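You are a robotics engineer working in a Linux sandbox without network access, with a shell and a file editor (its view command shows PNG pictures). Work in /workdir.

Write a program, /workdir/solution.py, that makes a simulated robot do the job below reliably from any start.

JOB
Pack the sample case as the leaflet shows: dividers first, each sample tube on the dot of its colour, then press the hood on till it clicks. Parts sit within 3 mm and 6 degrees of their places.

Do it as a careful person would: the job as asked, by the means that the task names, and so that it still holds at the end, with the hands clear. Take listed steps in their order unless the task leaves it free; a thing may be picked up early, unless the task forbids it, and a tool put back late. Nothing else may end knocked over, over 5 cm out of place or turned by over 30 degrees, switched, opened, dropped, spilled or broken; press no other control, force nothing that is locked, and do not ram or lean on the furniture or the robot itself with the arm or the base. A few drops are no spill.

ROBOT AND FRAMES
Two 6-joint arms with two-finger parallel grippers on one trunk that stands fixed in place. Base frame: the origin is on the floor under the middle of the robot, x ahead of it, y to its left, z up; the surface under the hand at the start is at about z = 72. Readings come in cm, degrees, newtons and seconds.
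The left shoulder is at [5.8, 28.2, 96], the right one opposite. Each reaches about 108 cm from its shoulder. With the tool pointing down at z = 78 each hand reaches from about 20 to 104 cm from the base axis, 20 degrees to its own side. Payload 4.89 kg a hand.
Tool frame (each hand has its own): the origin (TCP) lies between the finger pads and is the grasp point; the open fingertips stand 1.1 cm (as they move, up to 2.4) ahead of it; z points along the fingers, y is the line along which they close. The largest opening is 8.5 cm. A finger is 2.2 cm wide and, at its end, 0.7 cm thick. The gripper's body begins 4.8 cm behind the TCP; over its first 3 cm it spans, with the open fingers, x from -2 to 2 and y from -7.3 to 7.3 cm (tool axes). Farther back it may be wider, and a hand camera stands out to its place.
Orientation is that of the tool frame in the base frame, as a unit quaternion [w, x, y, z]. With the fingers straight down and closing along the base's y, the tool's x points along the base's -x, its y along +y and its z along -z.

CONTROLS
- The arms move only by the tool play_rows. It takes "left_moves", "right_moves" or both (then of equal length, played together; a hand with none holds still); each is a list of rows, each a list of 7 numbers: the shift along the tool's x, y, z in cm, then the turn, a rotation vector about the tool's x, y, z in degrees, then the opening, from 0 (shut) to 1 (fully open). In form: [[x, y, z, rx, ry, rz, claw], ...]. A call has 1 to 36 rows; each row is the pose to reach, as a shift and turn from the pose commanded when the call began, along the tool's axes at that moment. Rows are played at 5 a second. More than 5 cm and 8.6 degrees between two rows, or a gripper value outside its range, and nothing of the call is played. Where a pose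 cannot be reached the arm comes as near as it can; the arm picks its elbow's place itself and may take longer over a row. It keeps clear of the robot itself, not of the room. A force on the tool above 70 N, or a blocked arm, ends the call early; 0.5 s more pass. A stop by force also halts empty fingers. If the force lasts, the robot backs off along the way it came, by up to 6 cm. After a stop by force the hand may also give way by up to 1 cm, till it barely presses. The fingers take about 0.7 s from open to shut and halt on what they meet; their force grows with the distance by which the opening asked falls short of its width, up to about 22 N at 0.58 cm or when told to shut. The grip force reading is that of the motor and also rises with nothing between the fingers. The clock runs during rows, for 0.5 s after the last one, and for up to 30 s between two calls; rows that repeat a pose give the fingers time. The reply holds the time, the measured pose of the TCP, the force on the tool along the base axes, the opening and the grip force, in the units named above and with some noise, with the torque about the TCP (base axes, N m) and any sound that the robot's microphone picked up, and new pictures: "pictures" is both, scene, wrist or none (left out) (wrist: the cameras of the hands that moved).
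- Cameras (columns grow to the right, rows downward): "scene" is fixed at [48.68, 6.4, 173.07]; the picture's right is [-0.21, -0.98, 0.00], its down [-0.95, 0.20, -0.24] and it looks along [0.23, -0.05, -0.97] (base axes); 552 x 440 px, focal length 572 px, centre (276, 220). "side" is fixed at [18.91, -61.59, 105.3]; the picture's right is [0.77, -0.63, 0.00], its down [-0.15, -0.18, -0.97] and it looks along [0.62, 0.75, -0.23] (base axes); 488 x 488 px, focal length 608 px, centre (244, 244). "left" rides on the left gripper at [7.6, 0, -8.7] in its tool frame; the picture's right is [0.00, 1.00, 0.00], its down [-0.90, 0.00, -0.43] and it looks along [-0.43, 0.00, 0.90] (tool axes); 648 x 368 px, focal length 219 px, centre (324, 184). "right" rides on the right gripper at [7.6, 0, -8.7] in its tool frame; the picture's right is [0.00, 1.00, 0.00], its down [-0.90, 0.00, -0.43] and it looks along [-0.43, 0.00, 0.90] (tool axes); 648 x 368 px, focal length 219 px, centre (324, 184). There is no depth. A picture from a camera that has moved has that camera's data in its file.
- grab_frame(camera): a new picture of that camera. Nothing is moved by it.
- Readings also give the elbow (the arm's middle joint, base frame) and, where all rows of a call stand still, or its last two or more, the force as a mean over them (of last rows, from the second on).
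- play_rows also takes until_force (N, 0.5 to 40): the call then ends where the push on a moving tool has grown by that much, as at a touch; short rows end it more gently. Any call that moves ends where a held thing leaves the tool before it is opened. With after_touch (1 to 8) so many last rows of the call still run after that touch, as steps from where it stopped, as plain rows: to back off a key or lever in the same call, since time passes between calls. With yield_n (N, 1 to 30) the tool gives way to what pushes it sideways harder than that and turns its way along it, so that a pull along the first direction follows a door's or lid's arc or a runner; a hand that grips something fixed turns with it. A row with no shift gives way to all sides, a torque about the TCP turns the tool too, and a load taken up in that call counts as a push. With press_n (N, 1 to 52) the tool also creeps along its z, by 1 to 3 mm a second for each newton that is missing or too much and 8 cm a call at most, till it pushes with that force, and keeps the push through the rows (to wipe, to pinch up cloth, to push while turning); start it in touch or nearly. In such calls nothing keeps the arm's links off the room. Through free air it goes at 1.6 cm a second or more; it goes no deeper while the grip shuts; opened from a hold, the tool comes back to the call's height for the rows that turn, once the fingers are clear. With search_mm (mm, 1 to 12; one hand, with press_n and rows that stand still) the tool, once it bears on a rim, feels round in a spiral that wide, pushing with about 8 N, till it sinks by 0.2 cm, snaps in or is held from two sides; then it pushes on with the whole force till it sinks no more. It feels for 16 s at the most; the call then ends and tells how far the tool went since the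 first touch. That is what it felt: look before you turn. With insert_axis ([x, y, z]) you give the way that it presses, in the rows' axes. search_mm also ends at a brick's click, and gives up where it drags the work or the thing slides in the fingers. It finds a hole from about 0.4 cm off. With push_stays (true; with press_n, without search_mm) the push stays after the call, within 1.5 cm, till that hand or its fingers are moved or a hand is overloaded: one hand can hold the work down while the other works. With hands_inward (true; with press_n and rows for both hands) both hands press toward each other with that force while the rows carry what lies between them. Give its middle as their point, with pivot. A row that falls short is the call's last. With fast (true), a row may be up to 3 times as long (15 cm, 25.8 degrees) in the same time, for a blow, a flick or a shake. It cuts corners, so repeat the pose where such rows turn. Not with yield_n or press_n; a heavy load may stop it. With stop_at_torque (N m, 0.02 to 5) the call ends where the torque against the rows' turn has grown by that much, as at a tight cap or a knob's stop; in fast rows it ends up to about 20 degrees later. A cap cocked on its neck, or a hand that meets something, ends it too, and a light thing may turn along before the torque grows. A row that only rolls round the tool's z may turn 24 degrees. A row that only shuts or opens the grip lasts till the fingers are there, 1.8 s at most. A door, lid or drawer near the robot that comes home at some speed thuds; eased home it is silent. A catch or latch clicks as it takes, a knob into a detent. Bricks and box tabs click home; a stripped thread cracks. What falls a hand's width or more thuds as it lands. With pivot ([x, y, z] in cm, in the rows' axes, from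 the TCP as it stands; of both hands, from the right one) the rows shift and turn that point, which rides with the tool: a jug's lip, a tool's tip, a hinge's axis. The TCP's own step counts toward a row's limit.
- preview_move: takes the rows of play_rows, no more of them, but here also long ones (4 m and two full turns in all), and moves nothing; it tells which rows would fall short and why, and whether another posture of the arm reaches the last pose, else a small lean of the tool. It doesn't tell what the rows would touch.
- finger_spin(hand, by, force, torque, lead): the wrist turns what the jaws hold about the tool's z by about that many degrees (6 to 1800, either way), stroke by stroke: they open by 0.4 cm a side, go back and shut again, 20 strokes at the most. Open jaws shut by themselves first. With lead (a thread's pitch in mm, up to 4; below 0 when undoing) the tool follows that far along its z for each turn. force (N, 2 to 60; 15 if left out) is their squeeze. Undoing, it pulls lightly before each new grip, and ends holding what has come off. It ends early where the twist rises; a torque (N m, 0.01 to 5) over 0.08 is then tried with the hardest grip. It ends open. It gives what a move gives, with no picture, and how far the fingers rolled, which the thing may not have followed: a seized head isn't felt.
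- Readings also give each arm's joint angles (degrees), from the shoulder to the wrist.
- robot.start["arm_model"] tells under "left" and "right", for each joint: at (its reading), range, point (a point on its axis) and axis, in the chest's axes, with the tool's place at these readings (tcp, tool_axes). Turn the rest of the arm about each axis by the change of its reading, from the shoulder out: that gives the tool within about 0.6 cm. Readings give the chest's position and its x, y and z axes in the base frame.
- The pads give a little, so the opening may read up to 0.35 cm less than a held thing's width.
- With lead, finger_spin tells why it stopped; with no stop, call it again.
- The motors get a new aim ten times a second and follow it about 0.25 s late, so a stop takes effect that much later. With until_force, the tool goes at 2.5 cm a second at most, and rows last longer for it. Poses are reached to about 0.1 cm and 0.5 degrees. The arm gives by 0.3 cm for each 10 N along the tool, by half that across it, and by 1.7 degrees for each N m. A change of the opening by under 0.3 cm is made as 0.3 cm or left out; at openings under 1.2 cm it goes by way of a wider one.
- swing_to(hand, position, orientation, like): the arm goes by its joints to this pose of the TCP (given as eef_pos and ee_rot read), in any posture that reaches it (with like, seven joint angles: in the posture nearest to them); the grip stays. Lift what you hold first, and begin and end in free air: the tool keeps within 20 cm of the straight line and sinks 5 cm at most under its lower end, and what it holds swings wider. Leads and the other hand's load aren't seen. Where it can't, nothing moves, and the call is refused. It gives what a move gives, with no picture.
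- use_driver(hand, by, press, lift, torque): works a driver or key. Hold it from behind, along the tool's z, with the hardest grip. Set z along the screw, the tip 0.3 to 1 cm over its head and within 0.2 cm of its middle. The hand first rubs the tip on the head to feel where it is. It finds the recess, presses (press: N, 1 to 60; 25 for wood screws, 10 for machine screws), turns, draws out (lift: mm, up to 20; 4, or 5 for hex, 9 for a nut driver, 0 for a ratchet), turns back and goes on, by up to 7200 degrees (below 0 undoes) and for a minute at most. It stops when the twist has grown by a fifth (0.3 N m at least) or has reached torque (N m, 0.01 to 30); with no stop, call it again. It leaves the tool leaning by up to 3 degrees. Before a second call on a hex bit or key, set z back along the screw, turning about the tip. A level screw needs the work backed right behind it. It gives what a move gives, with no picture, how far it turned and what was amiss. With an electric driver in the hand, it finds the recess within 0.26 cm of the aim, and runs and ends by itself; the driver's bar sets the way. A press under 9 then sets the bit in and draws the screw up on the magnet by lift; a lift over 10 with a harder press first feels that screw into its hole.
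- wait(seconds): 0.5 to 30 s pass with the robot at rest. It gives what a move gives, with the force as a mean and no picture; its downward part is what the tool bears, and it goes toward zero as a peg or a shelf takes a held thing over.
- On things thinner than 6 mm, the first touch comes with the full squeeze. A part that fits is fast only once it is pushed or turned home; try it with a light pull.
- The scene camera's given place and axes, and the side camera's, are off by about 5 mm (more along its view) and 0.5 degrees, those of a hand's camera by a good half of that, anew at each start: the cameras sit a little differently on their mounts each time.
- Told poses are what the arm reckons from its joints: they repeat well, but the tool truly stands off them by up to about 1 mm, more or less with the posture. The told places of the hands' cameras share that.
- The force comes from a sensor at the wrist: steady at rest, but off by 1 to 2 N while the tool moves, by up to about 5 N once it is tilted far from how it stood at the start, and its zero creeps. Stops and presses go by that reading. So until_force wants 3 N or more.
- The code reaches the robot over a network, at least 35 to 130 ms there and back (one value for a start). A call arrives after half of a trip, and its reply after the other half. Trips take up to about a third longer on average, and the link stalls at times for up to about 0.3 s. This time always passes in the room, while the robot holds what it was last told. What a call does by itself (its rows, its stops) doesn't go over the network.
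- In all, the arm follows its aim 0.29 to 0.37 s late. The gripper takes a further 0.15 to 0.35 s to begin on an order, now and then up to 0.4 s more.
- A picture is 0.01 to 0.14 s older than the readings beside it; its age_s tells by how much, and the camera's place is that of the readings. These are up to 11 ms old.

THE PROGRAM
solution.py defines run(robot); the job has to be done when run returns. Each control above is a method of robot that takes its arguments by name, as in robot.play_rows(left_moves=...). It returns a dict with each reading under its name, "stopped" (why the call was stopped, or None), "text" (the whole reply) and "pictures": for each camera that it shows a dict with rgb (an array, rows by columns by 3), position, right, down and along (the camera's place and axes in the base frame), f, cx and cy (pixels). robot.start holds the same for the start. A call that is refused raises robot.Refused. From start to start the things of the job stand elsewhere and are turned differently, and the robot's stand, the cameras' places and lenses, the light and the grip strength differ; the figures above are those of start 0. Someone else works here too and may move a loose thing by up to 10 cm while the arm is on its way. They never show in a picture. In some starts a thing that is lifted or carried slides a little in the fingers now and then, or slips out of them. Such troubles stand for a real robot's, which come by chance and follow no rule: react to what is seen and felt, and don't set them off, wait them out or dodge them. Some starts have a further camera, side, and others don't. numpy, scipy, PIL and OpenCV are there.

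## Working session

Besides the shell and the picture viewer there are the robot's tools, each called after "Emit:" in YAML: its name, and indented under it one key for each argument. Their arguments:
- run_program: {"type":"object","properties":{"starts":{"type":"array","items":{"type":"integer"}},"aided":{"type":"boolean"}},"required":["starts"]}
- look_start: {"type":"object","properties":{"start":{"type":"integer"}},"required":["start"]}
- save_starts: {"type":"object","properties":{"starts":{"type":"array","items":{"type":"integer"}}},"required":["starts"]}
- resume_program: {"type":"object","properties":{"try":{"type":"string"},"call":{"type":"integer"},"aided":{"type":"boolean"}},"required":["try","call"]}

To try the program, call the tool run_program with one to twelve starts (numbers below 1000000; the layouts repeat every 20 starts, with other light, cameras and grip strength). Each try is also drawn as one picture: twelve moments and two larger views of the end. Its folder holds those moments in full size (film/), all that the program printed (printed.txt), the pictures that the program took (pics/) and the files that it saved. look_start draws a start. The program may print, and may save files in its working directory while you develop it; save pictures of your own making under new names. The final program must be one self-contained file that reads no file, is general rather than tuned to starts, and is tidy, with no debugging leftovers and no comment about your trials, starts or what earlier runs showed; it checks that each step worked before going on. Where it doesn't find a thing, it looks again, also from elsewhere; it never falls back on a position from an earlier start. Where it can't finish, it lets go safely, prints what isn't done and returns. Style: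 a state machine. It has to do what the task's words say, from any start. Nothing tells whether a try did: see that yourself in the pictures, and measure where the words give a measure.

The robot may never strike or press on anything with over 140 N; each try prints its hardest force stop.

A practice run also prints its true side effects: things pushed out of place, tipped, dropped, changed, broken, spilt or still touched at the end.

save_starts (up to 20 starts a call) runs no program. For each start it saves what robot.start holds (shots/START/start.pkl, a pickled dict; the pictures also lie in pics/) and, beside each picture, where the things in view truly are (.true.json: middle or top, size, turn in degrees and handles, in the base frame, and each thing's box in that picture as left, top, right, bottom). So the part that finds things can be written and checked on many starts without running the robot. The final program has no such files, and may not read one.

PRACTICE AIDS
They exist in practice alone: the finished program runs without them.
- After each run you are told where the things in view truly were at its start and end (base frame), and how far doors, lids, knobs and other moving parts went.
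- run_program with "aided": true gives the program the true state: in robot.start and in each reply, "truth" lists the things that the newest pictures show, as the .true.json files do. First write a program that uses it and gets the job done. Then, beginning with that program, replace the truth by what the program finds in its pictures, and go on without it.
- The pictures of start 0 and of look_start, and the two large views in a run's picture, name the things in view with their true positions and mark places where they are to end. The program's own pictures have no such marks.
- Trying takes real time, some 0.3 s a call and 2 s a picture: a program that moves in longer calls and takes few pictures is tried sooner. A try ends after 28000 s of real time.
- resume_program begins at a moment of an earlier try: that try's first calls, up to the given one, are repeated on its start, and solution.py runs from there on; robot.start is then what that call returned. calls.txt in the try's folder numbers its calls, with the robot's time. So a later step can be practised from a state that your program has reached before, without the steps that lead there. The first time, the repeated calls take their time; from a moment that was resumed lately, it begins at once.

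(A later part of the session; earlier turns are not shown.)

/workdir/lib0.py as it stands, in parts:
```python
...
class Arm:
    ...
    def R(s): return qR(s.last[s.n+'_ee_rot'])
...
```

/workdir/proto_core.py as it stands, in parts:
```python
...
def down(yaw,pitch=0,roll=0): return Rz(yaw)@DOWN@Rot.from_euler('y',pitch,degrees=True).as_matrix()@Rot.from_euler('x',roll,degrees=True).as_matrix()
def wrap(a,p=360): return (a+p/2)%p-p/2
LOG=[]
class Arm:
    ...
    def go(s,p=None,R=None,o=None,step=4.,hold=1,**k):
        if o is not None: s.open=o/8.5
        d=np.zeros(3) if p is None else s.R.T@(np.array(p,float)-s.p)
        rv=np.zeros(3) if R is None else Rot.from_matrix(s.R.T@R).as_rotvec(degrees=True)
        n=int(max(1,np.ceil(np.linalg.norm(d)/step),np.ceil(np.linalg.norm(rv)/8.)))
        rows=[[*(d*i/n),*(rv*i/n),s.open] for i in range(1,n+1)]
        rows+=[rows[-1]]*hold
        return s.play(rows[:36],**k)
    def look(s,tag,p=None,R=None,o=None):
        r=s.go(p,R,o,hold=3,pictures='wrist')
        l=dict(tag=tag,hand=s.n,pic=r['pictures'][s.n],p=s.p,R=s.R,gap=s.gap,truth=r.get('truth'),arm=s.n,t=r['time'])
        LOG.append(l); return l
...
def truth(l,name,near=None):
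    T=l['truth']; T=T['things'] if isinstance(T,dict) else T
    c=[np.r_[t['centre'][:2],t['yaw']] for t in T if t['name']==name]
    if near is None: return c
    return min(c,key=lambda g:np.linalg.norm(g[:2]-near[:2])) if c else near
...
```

Emit:
run_program:
  starts: [1,2,3,4,5,7]
  aided: true

```text
start 1: the program ran to its end; ended at 249 s after 125 calls; force stops 0; side effects: none; picture: runs/005_start1/film.png
truly, at the start (base frame, cm): sample case middle [58.2, 1.4, 73.5], turned 15.0 degrees; long divider middle [63.4, -13.0, 73.7], turned 19.0 degrees; short divider middle [66.3, -21.5, 73.7], turned 19.0 degrees; short divider middle [65.3, -18.7, 73.7], turned 19.0 degrees; short divider middle [64.3, -15.8, 73.7], turned 19.0 degrees; sample tube middle [65.5, 18.9, 75.3], turned -79.0 degrees; sample tube middle [62.7, 25.5, 75.3], turned -119.0 degrees; sample tube middle [84.4, 20.7, 75.3], turned -1.0 degrees; sample tube middle [92.8, 29.9, 75.3], turned -97.0 degrees; sample tube middle [87.5, 35.8, 75.3], turned -24.0 degrees; sample tube middle [77.8, 19.9, 75.3], turned -159.0 degrees; sample tube middle [43.0, 19.9, 75.3], turned -52.0 degrees; sample tube middle [69.8, 28.6, 75.3], turned 1.0 degrees; case hood middle [83.1, 5.7, 76.1], turned -101.0 degrees; divider rack middle [64.8, -17.2, 72.6], turned 19.0 degrees; thumb nut middle [67.0, 35.7, 72.8], turned 0.0 degrees
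truly, at the end (base frame, cm): sample case middle [58.2, 1.4, 73.5], turned 15.0 degrees; long divider middle [63.4, -13.1, 73.7], turned 19.0 degrees; short divider middle [66.3, -21.6, 73.7], turned 19.0 degrees; short divider middle [65.4, -18.7, 73.7], turned 19.0 degrees; short divider middle [64.4, -15.9, 73.7], turned 19.0 degrees; sample tube middle [65.4, 18.9, 75.3], turned -78.0 degrees; sample tube middle [62.7, 25.5, 75.3], turned -120.0 degrees; sample tube middle [84.4, 20.7, 75.3], turned -1.0 degrees; sample tube middle [92.9, 29.9, 75.3], turned -98.0 degrees; sample tube middle [87.4, 35.8, 75.3], turned -24.0 degrees; sample tube middle [76.6, 12.0, 75.3], turned -168.0 degrees; sample tube middle [43.1, 19.9, 75.3], turned -52.0 degrees; sample tube middle [69.8, 28.6, 75.3], turned 4.0 degrees; case hood middle [83.1, 5.7, 76.1], turned -101.0 degrees; thumb nut middle [67.0, 35.7, 72.8], turned 0.0 degrees; small spring middle [75.4, 35.3, 73.0], turned 0.0 degrees
long divider [ 0.  -0.   2.3] tilt 0 z 82.8 gap 0.29
      back [ 0.  -0.   2.3] tilt 0 z 75.3 gap 0.29
short divider [2.  0.  2.4] tilt 0 z 82.5 gap 0.29
      back [ 2.  -0.1  2.4] tilt 0 z 75.2 gap 0.29
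short divider [ 2.  -0.   2.6] tilt 3 z 82.5 gap 0.29
      back [ 2.1 -0.1  2.7] tilt 3 z 75.0 gap 0.29
short divider [2.1 0.  2.4] tilt 0 z 82.7 gap 0.29
      back [ 2.1 -0.   2.8] tilt 4 z 74.9 gap 0.29
sample tube [0.1 0.  4.3] tilt 0 z 84.3 gap 1.61
      back [0.  0.  4.3] tilt 0 z 76.8 gap 1.61
sample tube [-0.  -0.   4.4] tilt 0 z 84.2 gap 1.61
      back [-0.   0.   4.3] tilt 0 z 76.8 gap 1.61
sample tube [-0.  -0.   4.3] tilt 0 z 84.4 gap 1.61
      back [-0.   0.   4.4] tilt 0 z 76.8 gap 1.61
sample tube [0.1 0.  4.4] tilt 0 z 84.2 gap 1.61
      back [0.1 0.  4.5] tilt 0 z 76.8 gap 1.61
sample tube [0.1 0.  4.4] tilt 0 z 84.0 gap 1.61
      back [0.1 0.  4.4] tilt 0 z 76.8 gap 1.61
MOVED late sample tube [  77.8   19.9 -159. ] [84.4 20.7 -1. ]
sample tube [ 0.  -0.   4.3] tilt 0 z 84.3 gap 1.61
      back [-0.   0.   4.4] tilt 0 z 76.8 gap 1.61
sample tube [-0.  -0.1  4.4] tilt 0 z 84.3 gap 1.61
      back [ 0.1 -0.   4.3] tilt 0 z 76.9 gap 1.61

start 2: the program ran to its end; ended at 280 s after 145 calls; force stops 0; side effects: none; picture: runs/005_start2/film.png
truly, at the start (base frame, cm): sample case middle [63.1, -0.6, 73.5], turned -94.0 degrees; long divider middle [55.7, -16.3, 73.7], turned 2.0 degrees; short divider middle [56.1, -25.2, 73.7], turned 2.0 degrees; short divider middle [56.0, -22.2, 73.7], turned 2.0 degrees; short divider middle [55.8, -19.2, 73.7], turned 2.0 degrees; sample tube middle [60.4, 14.7, 75.3], turned 135.0 degrees; sample tube middle [51.3, 6.3, 75.3], turned 79.0 degrees; sample tube middle [50.6, 30.6, 75.3], turned 34.0 degrees; sample tube middle [59.8, 21.6, 75.3], turned -103.0 degrees; sample tube middle [75.6, 8.3, 75.3], turned 86.0 degrees; sample tube middle [45.9, 20.1, 75.3], turned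 180.0 degrees; sample tube middle [76.2, 16.0, 75.3], turned 23.0 degrees; sample tube middle [49.7, -2.8, 75.3], turned 101.0 degrees; case hood middle [77.4, -8.8, 76.1], turned -80.0 degrees; divider rack middle [55.9, -20.7, 72.6], turned 2.0 degrees; thumb nut middle [62.0, 30.7, 72.8], turned 0.0 degrees
truly, at the end (base frame, cm): sample case middle [63.1, -0.6, 73.5], turned -94.0 degrees; long divider middle [55.7, -16.3, 73.7], turned 2.0 degrees; short divider middle [56.1, -25.3, 73.7], turned 2.0 degrees; short divider middle [56.0, -22.3, 73.7], turned 2.0 degrees; short divider middle [55.9, -19.3, 73.7], turned 1.0 degrees; sample tube middle [60.5, 14.8, 75.3], turned 135.0 degrees; sample tube middle [51.3, 6.3, 75.3], turned 79.0 degrees; sample tube middle [50.6, 30.7, 75.3], turned 34.0 degrees; sample tube middle [59.8, 21.6, 75.3], turned -103.0 degrees; sample tube middle [75.6, 8.3, 75.3], turned 86.0 degrees; sample tube middle [45.9, 20.1, 75.3], turned 180.0 degrees; sample tube middle [76.2, 16.2, 75.3], turned 23.0 degrees; sample tube middle [49.7, -2.7, 75.3], turned 100.0 degrees; case hood middle [77.4, -8.7, 76.1], turned -80.0 degrees; divider rack middle [55.9, -20.8, 72.6], turned 2.0 degrees; thumb nut middle [62.0, 30.7, 72.8], turned 0.0 degrees
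long divider [-0.  -0.   2.4] tilt 0 z 82.6 gap 0.27
      back [-0.  -0.1  2.4] tilt 0 z 75.2 gap 0.27
short divider [ 2.1 -0.1  2.4] tilt 0 z 82.8 gap 0.27
      back [ 2.1 -0.1  2.4] tilt 0 z 75.3 gap 0.27
short divider [ 2.1 -0.1  2.3] tilt 0 z 82.9 gap 0.27
      back [2.1 0.  2.4] tilt 0 z 75.2 gap 0.27
short divider [ 2.1 -0.1  2.5] tilt 0 z 82.7 gap 0.27
      back [ 2.1 -0.1  2.4] tilt 0 z 75.2 gap 0.27
case hood [-0.  -0.   4.7] tilt 0 z 85.2 gap 1.2
      back [ 0.1 -0.1  4.7] tilt 0 z 77.6 gap 1.2
sample tube [-0.   0.1  4.3] tilt 0 z 84.3 gap 1.59
      back [-0.   0.1  4.3] tilt 0 z 76.8 gap 1.59
sample tube [0.  0.  4.3] tilt 1 z 84.3 gap 1.59
      back [0.  0.  4.3] tilt 1 z 76.8 gap 1.59
sample tube [-0.   0.1  4.3] tilt 0 z 84.2 gap 1.59
      back [-0.1  0.1  4.3] tilt 0 z 76.8 gap 1.59
sample tube [0.  0.1 4.3] tilt 1 z 84.3 gap 1.59
      back [ 0.1 -0.   4.4] tilt 1 z 76.8 gap 1.59
sample tube [-0.1  0.1  4.4] tilt 0 z 84.2 gap 1.59
      back [-0.   0.   4.4] tilt 0 z 76.8 gap 1.59
sample tube [0.  0.1 4.3] tilt 1 z 84.3 gap 1.59
      back [ 0.  -0.   4.4] tilt 1 z 76.8 gap 1.59
sample tube [0.  0.  4.3] tilt 0 z 84.3 gap 1.59
      back [0.  0.1 4.3] tilt 0 z 76.8 gap 1.59
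sample tube [0.1 0.  4.3] tilt 0 z 84.3 gap 1.59
      back [0.1 0.1 4.4] tilt 0 z 76.8 gap 1.59

start 3: the program ran to its end; ended at 286 s after 145 calls; force stops 0; side effects: none; picture: runs/005_start3/film.png
truly, at the start (base frame, cm): sample case middle [68.3, -0.9, 73.5], turned -91.0 degrees; long divider middle [74.3, -13.7, 73.7], turned -7.0 degrees; short divider middle [73.3, -22.7, 73.7], turned -7.0 degrees; short divider middle [73.6, -19.7, 73.7], turned -7.0 degrees; short divider middle [74.0, -16.7, 73.7], turned -7.0 degrees; sample tube middle [77.3, 23.9, 75.3], turned 66.0 degrees; sample tube middle [79.7, 14.8, 75.3], turned -93.0 degrees; sample tube middle [49.0, 24.6, 75.3], turned -51.0 degrees; sample tube middle [56.6, 24.4, 75.3], turned 101.0 degrees; sample tube middle [87.3, 18.8, 75.3], turned -146.0 degrees; sample tube middle [86.9, 35.0, 75.3], turned -177.0 degrees; sample tube middle [56.8, 12.7, 75.3], turned 41.0 degrees; sample tube middle [57.6, 2.1, 75.3], turned -110.0 degrees; case hood middle [82.8, -0.4, 76.1], turned -89.0 degrees; thumb nut middle [67.0, 30.7, 72.8], turned 0.0 degrees; loose plunger middle [79.6, 30.2, 73.5], turned -90.0 degrees
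truly, at the end (base frame, cm): sample case middle [68.3, -0.9, 73.5], turned -91.0 degrees; long divider middle [74.4, -13.7, 73.7], turned -7.0 degrees; short divider middle [73.3, -22.5, 73.7], turned -7.0 degrees; short divider middle [73.6, -19.7, 73.7], turned -7.0 degrees; short divider middle [74.1, -16.8, 73.7], turned -7.0 degrees; sample tube middle [77.3, 23.9, 75.3], turned 65.0 degrees; sample tube middle [79.7, 14.8, 75.3], turned -93.0 degrees; sample tube middle [49.0, 24.7, 75.3], turned -51.0 degrees; sample tube middle [56.6, 24.4, 75.3], turned 101.0 degrees; sample tube middle [87.3, 18.8, 75.3], turned -146.0 degrees; sample tube middle [87.0, 35.0, 75.3], turned -176.0 degrees; sample tube middle [56.9, 12.7, 75.3], turned 41.0 degrees; sample tube middle [57.7, 2.1, 75.3], turned -110.0 degrees; case hood middle [82.9, -0.5, 76.1], turned -89.0 degrees; divider rack middle [73.8, -18.2, 72.6], turned -7.0 degrees; thumb nut middle [67.0, 30.7, 72.8], turned 0.0 degrees
long divider [-0.  -0.   2.4] tilt 0 z 82.8 gap 0.29
      back [-0.1 -0.   2.4] tilt 0 z 75.3 gap 0.29
short divider [ 2.1 -0.   2.4] tilt 0 z 82.7 gap 0.29
      back [ 2.1 -0.1  2.4] tilt 0 z 75.3 gap 0.29
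short divider [ 2.  -0.1  2.4] tilt 0 z 82.8 gap 0.29
      back [ 2.1 -0.1  2.4] tilt 0 z 75.3 gap 0.29
short divider [ 2.  -0.1  2.3] tilt 0 z 82.8 gap 0.29
      back [ 2.1 -0.   2.4] tilt 0 z 75.2 gap 0.29
case hood [-0.1  0.   4.8] tilt 0 z 85.0 gap 1.2
      back [-0.1  0.   4.7] tilt 0 z 77.6 gap 1.2
sample tube [0.  0.  4.4] tilt 0 z 84.3 gap 1.6
      back [-0.   0.   4.3] tilt 0 z 76.8 gap 1.6
sample tube [0.1 0.  4.3] tilt 0 z 84.3 gap 1.6
      back [-0.  -0.   4.4] tilt 0 z 76.8 gap 1.6
sample tube [-0.   0.   4.4] tilt 0 z 84.3 gap 1.6
      back [-0.   0.   4.4] tilt 0 z 76.8 gap 1.6
sample tube [-0.1 -0.   4.4] tilt 1 z 84.2 gap 1.6
      back [ 0.  -0.1  4.3] tilt 1 z 76.8 gap 1.6
sample tube [-0.1  0.1  4.3] tilt 0 z 84.4 gap 1.6
      back [-0.1  0.1  4.3] tilt 0 z 76.9 gap 1.6
sample tube [-0.   0.   4.4] tilt 1 z 84.2 gap 1.6
      back [-0.   0.   4.3] tilt 0 z 76.8 gap 1.6
sample tube [-0.1  0.1  4.3] tilt 0 z 84.2 gap 1.6
      back [-0.1  0.1  4.3] tilt 1 z 76.8 gap 1.6
sample tube [-0.   0.   4.3] tilt 0 z 84.3 gap 1.6
      back [-0.   0.   4.3] tilt 0 z 76.8 gap 1.6

start 4: the program ran to its end; ended at 247 s after 134 calls; force stops 0; side effects: none; picture: runs/005_start4/film.png
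truly, at the start (base frame, cm): sample case middle [71.8, 11.8, 73.5], turned 91.0 degrees; long divider middle [71.6, -3.0, 73.7], turned 8.0 degrees; short divider middle [72.9, -11.9, 73.7], turned 8.0 degrees; short divider middle [72.5, -9.0, 73.7], turned 8.0 degrees; short divider middle [72.0, -6.0, 73.7], turned 8.0 degrees; sample tube middle [50.7, 27.1, 75.3], turned 85.0 degrees; sample tube middle [60.4, 33.3, 75.3], turned -53.0 degrees; sample tube middle [77.7, 27.9, 75.3], turned 150.0 degrees; sample tube middle [68.3, 34.0, 75.3], turned 155.0 degrees; sample tube middle [92.9, 38.8, 75.3], turned 14.0 degrees; sample tube middle [68.8, 28.2, 75.3], turned -180.0 degrees; sample tube middle [76.3, 34.4, 75.3], turned 156.0 degrees; sample tube middle [88.3, 22.8, 75.3], turned -143.0 degrees; case hood middle [86.5, 9.7, 76.1], turned -90.0 degrees; divider rack middle [72.3, -7.5, 72.6], turned 8.0 degrees; thumb nut middle [72.0, 40.7, 72.8], turned 0.0 degrees
truly, at the end (base frame, cm): sample case middle [71.8, 11.8, 73.5], turned 91.0 degrees; long divider middle [71.7, -3.0, 73.7], turned 8.0 degrees; short divider middle [72.8, -11.9, 73.7], turned 8.0 degrees; short divider middle [72.5, -9.0, 73.7], turned 8.0 degrees; short divider middle [72.1, -6.1, 73.7], turned 8.0 degrees; sample tube middle [50.8, 27.1, 75.3], turned 85.0 degrees; sample tube middle [60.4, 33.3, 75.3], turned -53.0 degrees; sample tube middle [77.7, 27.9, 75.3], turned 150.0 degrees; sample tube middle [68.3, 34.0, 75.3], turned 155.0 degrees; sample tube middle [92.9, 38.8, 75.3], turned 14.0 degrees; sample tube middle [68.8, 28.1, 75.3], turned -179.0 degrees; sample tube middle [76.3, 34.3, 75.3], turned 155.0 degrees; sample tube middle [88.4, 23.0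, 75.3], turned -143.0 degrees; case hood middle [86.5, 9.7, 76.1], turned -90.0 degrees; loose plunger middle [84.6, 40.2, 73.5], turned -90.0 degrees; leaflet middle [107.4, 10.2, 85.3], turned -90.0 degrees
long divider [-0.   0.   2.4] tilt 0 z 82.8 gap 0.28
      back [-0.1 -0.   2.4] tilt 0 z 75.3 gap 0.28
short divider [ 2.1 -0.   2.4] tilt 0 z 82.8 gap 0.28
      back [2.2 0.  2.4] tilt 0 z 75.2 gap 0.28
short divider [2.1 0.  2.4] tilt 0 z 82.7 gap 0.28
      back [2.1 0.1 2.4] tilt 0 z 75.2 gap 0.28
short divider [2.1 0.  2.4] tilt 0 z 82.6 gap 0.28
      back [ 2.1 -0.   2.4] tilt 0 z 75.2 gap 0.28
sample tube [-0.1  0.   4.4] tilt 0 z 84.3 gap 1.6
      back [-0.   0.   4.3] tilt 0 z 76.9 gap 1.6
sample tube [0.1 0.1 4.3] tilt 0 z 84.3 gap 1.6
      back [-0.   0.   4.3] tilt 0 z 76.9 gap 1.6
sample tube [0.  0.  4.3] tilt 0 z 84.3 gap 1.6
      back [ 0.  -0.   4.3] tilt 0 z 76.9 gap 1.6
sample tube [ 0.  -0.   4.4] tilt 0 z 84.3 gap 1.6
      back [ 0.  -0.   4.3] tilt 0 z 76.8 gap 1.6
sample tube [ 0.1 -0.   4.4] tilt 0 z 84.3 gap 1.6
      back [ 0.1 -0.   4.3] tilt 0 z 76.9 gap 1.6
sample tube [0.  0.  4.3] tilt 1 z 84.4 gap 1.6
      back [-0.  -0.   4.3] tilt 1 z 76.8 gap 1.6
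sample tube [0.  0.  4.3] tilt 0 z 84.4 gap 1.6
      back [0.  0.  4.3] tilt 0 z 76.8 gap 1.6
sample tube [-0.1  0.   4.3] tilt 1 z 84.2 gap 1.6
      back [-0.   0.1  4.4] tilt 1 z 76.8 gap 1.6

start 5: the program ran to its end; ended at 249 s after 129 calls; force stops 0; side effects: none; picture: runs/005_start5/film.png
truly, at the start (base frame, cm): sample case middle [68.3, 13.2, 73.5], turned -97.0 degrees; long divider middle [70.3, -5.9, 73.7], turned 11.0 degrees; short divider middle [72.0, -14.8, 73.7], turned 11.0 degrees; short divider middle [71.4, -11.8, 73.7], turned 11.0 degrees; short divider middle [70.9, -8.9, 73.7], turned 11.0 degrees; sample tube middle [58.3, 13.5, 75.3], turned -71.0 degrees; sample tube middle [74.3, 33.7, 75.3], turned -36.0 degrees; sample tube middle [63.0, 29.2, 75.3], turned -143.0 degrees; sample tube middle [57.8, 1.0, 75.3], turned -2.0 degrees; sample tube middle [84.5, 26.7, 75.3], turned -41.0 degrees; sample tube middle [62.5, 35.8, 75.3], turned 176.0 degrees; sample tube middle [83.0, 33.5, 75.3], turned 121.0 degrees; sample tube middle [49.8, 23.2, 75.3], turned 38.0 degrees; case hood middle [81.5, 9.7, 76.1], turned -90.0 degrees; divider rack middle [71.1, -10.4, 72.6], turned 11.0 degrees; thumb nut middle [67.0, 40.7, 72.8], turned 0.0 degrees
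truly, at the end (base frame, cm): sample case middle [68.3, 13.2, 73.5], turned -97.0 degrees; long divider middle [70.4, -6.1, 73.7], turned 11.0 degrees; short divider middle [72.0, -14.8, 73.7], turned 11.0 degrees; short divider middle [71.5, -12.0, 73.7], turned 11.0 degrees; short divider middle [71.2, -8.8, 73.8], turned 11.0 degrees; sample tube middle [58.4, 13.5, 75.3], turned -71.0 degrees; sample tube middle [74.3, 33.7, 75.3], turned -36.0 degrees; sample tube middle [63.0, 29.2, 75.3], turned -142.0 degrees; sample tube middle [57.7, 1.0, 75.3], turned -3.0 degrees; sample tube middle [84.4, 26.7, 75.3], turned -42.0 degrees; sample tube middle [62.4, 35.8, 75.3], turned 176.0 degrees; sample tube middle [82.9, 33.5, 75.3], turned 121.0 degrees; sample tube middle [49.8, 23.1, 75.3], turned 38.0 degrees; case hood middle [81.5, 9.7, 76.1], turned -90.0 degrees; thumb nut middle [67.0, 40.7, 72.8], turned 0.0 degrees; small spring middle [75.4, 40.3, 73.0], turned 0.0 degrees
long divider [-0.  -0.1  2.4] tilt 0 z 82.8 gap 0.29
      back [-0.   0.   2.5] tilt 0 z 75.2 gap 0.29
short divider [ 2.1 -0.1  2.3] tilt 0 z 82.8 gap 0.29
      back [ 2.1 -0.1  2.4] tilt 0 z 75.2 gap 0.29
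short divider [ 2.1 -0.   2.4] tilt 0 z 82.8 gap 0.29
      back [ 2.1 -0.   2.4] tilt 0 z 75.3 gap 0.29
      ! stopped in row 4 (right hand): the held thing left the tool; the commanded pose is now the measured one ['stopped in row 4 (right hand): the held thing left the tool; the commanded pose is now the measured one']
short divider lost on lift
[ 1.7  0.1 11.4] tilt 5 z 73.8 gap 0.0
sample tube [-0.  -0.   4.3] tilt 0 z 84.3 gap 1.59
      back [ 0.  -0.   4.4] tilt 0 z 76.8 gap 1.59
sample tube [ 0.  -0.   4.3] tilt 0 z 84.3 gap 1.59
      back [-0.  -0.   4.3] tilt 0 z 76.8 gap 1.59
sample tube [0.  0.  4.4] tilt 0 z 84.3 gap 1.59
      back [0.  0.  4.3] tilt 0 z 76.8 gap 1.59
sample tube [ 0.1 -0.   4.4] tilt 0 z 84.2 gap 1.59
      back [0.  0.1 4.3] tilt 0 z 76.9 gap 1.59
sample tube [ 0.1 -0.   4.4] tilt 0 z 84.2 gap 1.59
      back [ 0.1 -0.   4.4] tilt 0 z 76.7 gap 1.59
sample tube [0.1 0.  4.3] tilt 0 z 84.3 gap 1.59
      back [0.1 0.  4.3] tilt 0 z 76.8 gap 1.59
sample tube [ 0.1 -0.   4.3] tilt 0 z 84.3 gap 1.59
      back [ 0.1 -0.   4.3] tilt 0 z 76.8 gap 1.59
sample tube [ 0.1 -0.   4.4] tilt 0 z 84.4 gap 1.59
      back [ 0.  -0.   4.3] tilt 0 z 76.8 gap 1.59

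start 7: the program ran to its end; ended at 273 s after 145 calls; force stops 0; side effects: none; picture: runs/005_start7/film.png
truly, at the start (base frame, cm): sample case middle [72.5, 4.5, 73.5], turned -92.0 degrees; long divider middle [64.4, -11.6, 73.7], turned 25.0 degrees; short divider middle [68.2, -19.8, 73.7], turned 25.0 degrees; short divider middle [66.9, -17.1, 73.7], turned 25.0 degrees; short divider middle [65.7, -14.3, 73.7], turned 25.0 degrees; sample tube middle [51.9, 9.0, 75.3], turned 126.0 degrees; sample tube middle [88.9, 18.9, 75.3], turned 32.0 degrees; sample tube middle [79.7, 18.5, 75.3], turned 13.0 degrees; sample tube middle [62.5, 18.1, 75.3], turned -117.0 degrees; sample tube middle [81.0, 27.5, 75.3], turned -158.0 degrees; sample tube middle [72.3, 23.0, 75.3], turned -91.0 degrees; sample tube middle [92.1, 35.6, 75.3], turned -179.0 degrees; sample tube middle [63.2, 9.8, 75.3], turned -160.0 degrees; case hood middle [85.7, -5.6, 76.1], turned -94.0 degrees; divider rack middle [66.3, -15.7, 72.6], turned 25.0 degrees; thumb nut middle [72.0, 35.7, 72.8], turned 0.0 degrees
truly, at the end (base frame, cm): sample case middle [72.5, 4.5, 73.5], turned -92.0 degrees; long divider middle [64.4, -11.6, 73.7], turned 25.0 degrees; short divider middle [68.1, -19.8, 73.7], turned 25.0 degrees; short divider middle [66.9, -17.1, 73.7], turned 25.0 degrees; short divider middle [65.5, -14.3, 73.7], turned 25.0 degrees; sample tube middle [51.9, 8.9, 75.3], turned 126.0 degrees; sample tube middle [89.0, 18.9, 75.3], turned 32.0 degrees; sample tube middle [79.7, 18.5, 75.3], turned 13.0 degrees; sample tube middle [62.6, 18.1, 75.3], turned -117.0 degrees; sample tube middle [81.0, 27.6, 75.3], turned -158.0 degrees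; sample tube middle [72.3, 22.9, 75.3], turned -91.0 degrees; sample tube middle [92.1, 35.5, 75.3], turned -179.0 degrees; sample tube middle [63.2, 9.8, 75.3], turned -160.0 degrees; case hood middle [85.7, -5.7, 76.1], turned -94.0 degrees; divider rack middle [66.3, -15.7, 72.6], turned 25.0 degrees; thumb nut middle [72.0, 35.7, 72.8], turned 0.0 degrees
long divider [-0.   0.   2.5] tilt 0 z 82.6 gap 0.29
      back [-0.  -0.   2.4] tilt 0 z 75.3 gap 0.29
short divider [ 2.2 -0.   2.4] tilt 0 z 82.7 gap 0.29
      back [2.2 0.  2.4] tilt 0 z 75.2 gap 0.29
short divider [ 2.1 -0.1  2.5] tilt 0 z 82.7 gap 0.29
      back [2.1 0.  2.4] tilt 0 z 75.3 gap 0.29
short divider [ 2.1 -0.1  2.5] tilt 0 z 82.8 gap 0.29
      back [2.1 0.  2.5] tilt 0 z 75.2 gap 0.29
case hood [0.  0.  4.7] tilt 0 z 85.1 gap 1.2
      back [ 0.1 -0.   4.7] tilt 0 z 77.7 gap 1.2
sample tube [0.  0.  4.3] tilt 0 z 84.3 gap 1.6
      back [-0.  -0.   4.3] tilt 0 z 76.9 gap 1.6
sample tube [-0.  -0.1  4.3] tilt 0 z 84.4 gap 1.6
      back [-0.   0.   4.3] tilt 0 z 76.8 gap 1.6
sample tube [0.1 0.  4.4] tilt 1 z 84.3 gap 1.6
      back [ 0.  -0.   4.3] tilt 1 z 76.8 gap 1.6
sample tube [0.  0.  4.3] tilt 1 z 84.3 gap 1.6
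      back [0.  0.  4.4] tilt 1 z 76.8 gap 1.6
sample tube [0.  0.  4.3] tilt 0 z 84.3 gap 1.6
      back [ 0.  -0.   4.4] tilt 0 z 76.7 gap 1.6
sample tube [ 0.  -0.   4.3] tilt 0 z 84.3 gap 1.6
      back [-0.  -0.   4.3] tilt 0 z 76.9 gap 1.6
sample tube [0.2 0.  4.3] tilt 0 z 84.3 gap 1.6
      back [0.2 0.  4.4] tilt 0 z 76.8 gap 1.6
sample tube [0.  0.1 4.4] tilt 0 z 84.3 gap 1.6
      back [ 0.1 -0.1  4.4] tilt 0 z 76.8 gap 1.6
```

```bash
cd /workdir
cat proto_core.py > solution.py; cat >> solution.py <<'E'
def run(robot):
    try: job(robot)
    finally: pickle.dump(LOG,open('log.pkl','wb'))
def near(l,name):
    T=l['truth']; T=T['things'] if isinstance(T,dict) else T
    c=[t for t in T if t['name']==name]
    return min(c,key=lambda t:np.linalg.norm((np.array(t['centre'])-l['p'])[:2])) if c else None
Arm.note=lambda s:None
def cycle(A,name,g,R,z,o,case,off,nom,k):
    tip=R@[0,0,2.3]
    l=A.look('near',np.r_[g[:2],82]-tip,R,o); g1=truth(l,name,g)
    if np.linalg.norm(g1[:2]-g[:2])>.3: print('MOVED',k,name); return
    P=np.r_[g[:2],z]-tip-R@[off,0,0]
    A.go(P,R,step=1); A.go(o=0,hold=3); t0=A.last['time']; g0=A.gap
    for tag,q,step in [('lift',P+[0,0,9],1),('carry',np.r_[case[:2],P[2]+9],3),('return',P+[0,0,9],3),('lower',P+[0,0,1.5],2)]:
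        if tag=='return':
            l=A.look('over'); t=near(l,name); d=l['R'].T@(t['centre']-l['p'])
            if abs(d[2]-nom)>.17 or t['tilt']>1: print('SLID',k,name,np.round(d-[off,0,nom],1),'tilt',t['tilt'])
        A.go(q,step=step)
        if A.gap<.1 or A.last['stopped']:
            print('LOST',k,name,tag,'dt',round(A.last['time']-t0,1),'hand',A.p-P,A.last['stopped'][:50] if A.last['stopped'] else None)
            l=A.look('lost',A.p+[0,0,3],o=8.5); t=near(l,name); print('   now',t['centre'],t['tilt'],t['foot_top_z'],'from',g); return
    A.go(P+[0,0,.05],step=.5); A.go(o=o,hold=2); A.go(P+[0,0,9])
def job(robot):
    A=Arm(robot,'right'); L=Arm(robot,'left'); S=robot.start
    L.go([50,50,102],down(0)); A.last=L.last
    case=truth(S,'sample case')[0]; k=0
    for name,off in [('long divider',0),('short divider',2.05)]:
        for g in truth(S,name): k+=1; cycle(A,name,g,down(wrap(g[2],180)),73.45,1.8,case,off,2.0,k)
    A.go([45,-35,98],down(0)); L.last=A.last
    for g in truth(S,'sample tube'):
        b=np.degrees(np.arctan2(g[1]-42,g[0]-6))+8; r=np.hypot(g[1]-42,g[0]-6); lean=-max(0,(r-86)*2.5); k+=1
        cycle(L,'sample tube',g,down(b,lean),77.35+1.1*np.sin(np.radians(-lean)),3.5,case,0,4.35,k) if lean>-5 else None
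    L.go([50,50,102],down(0)); A.last=L.last
    for g in truth(S,'case hood'):
        if np.hypot(g[1]+42,g[0]-6)<88: cycle(A,'case hood',g,down(wrap(g[2],180)),78.5,4,case,0,4.7,13)
E
```

```text
(no output)
```

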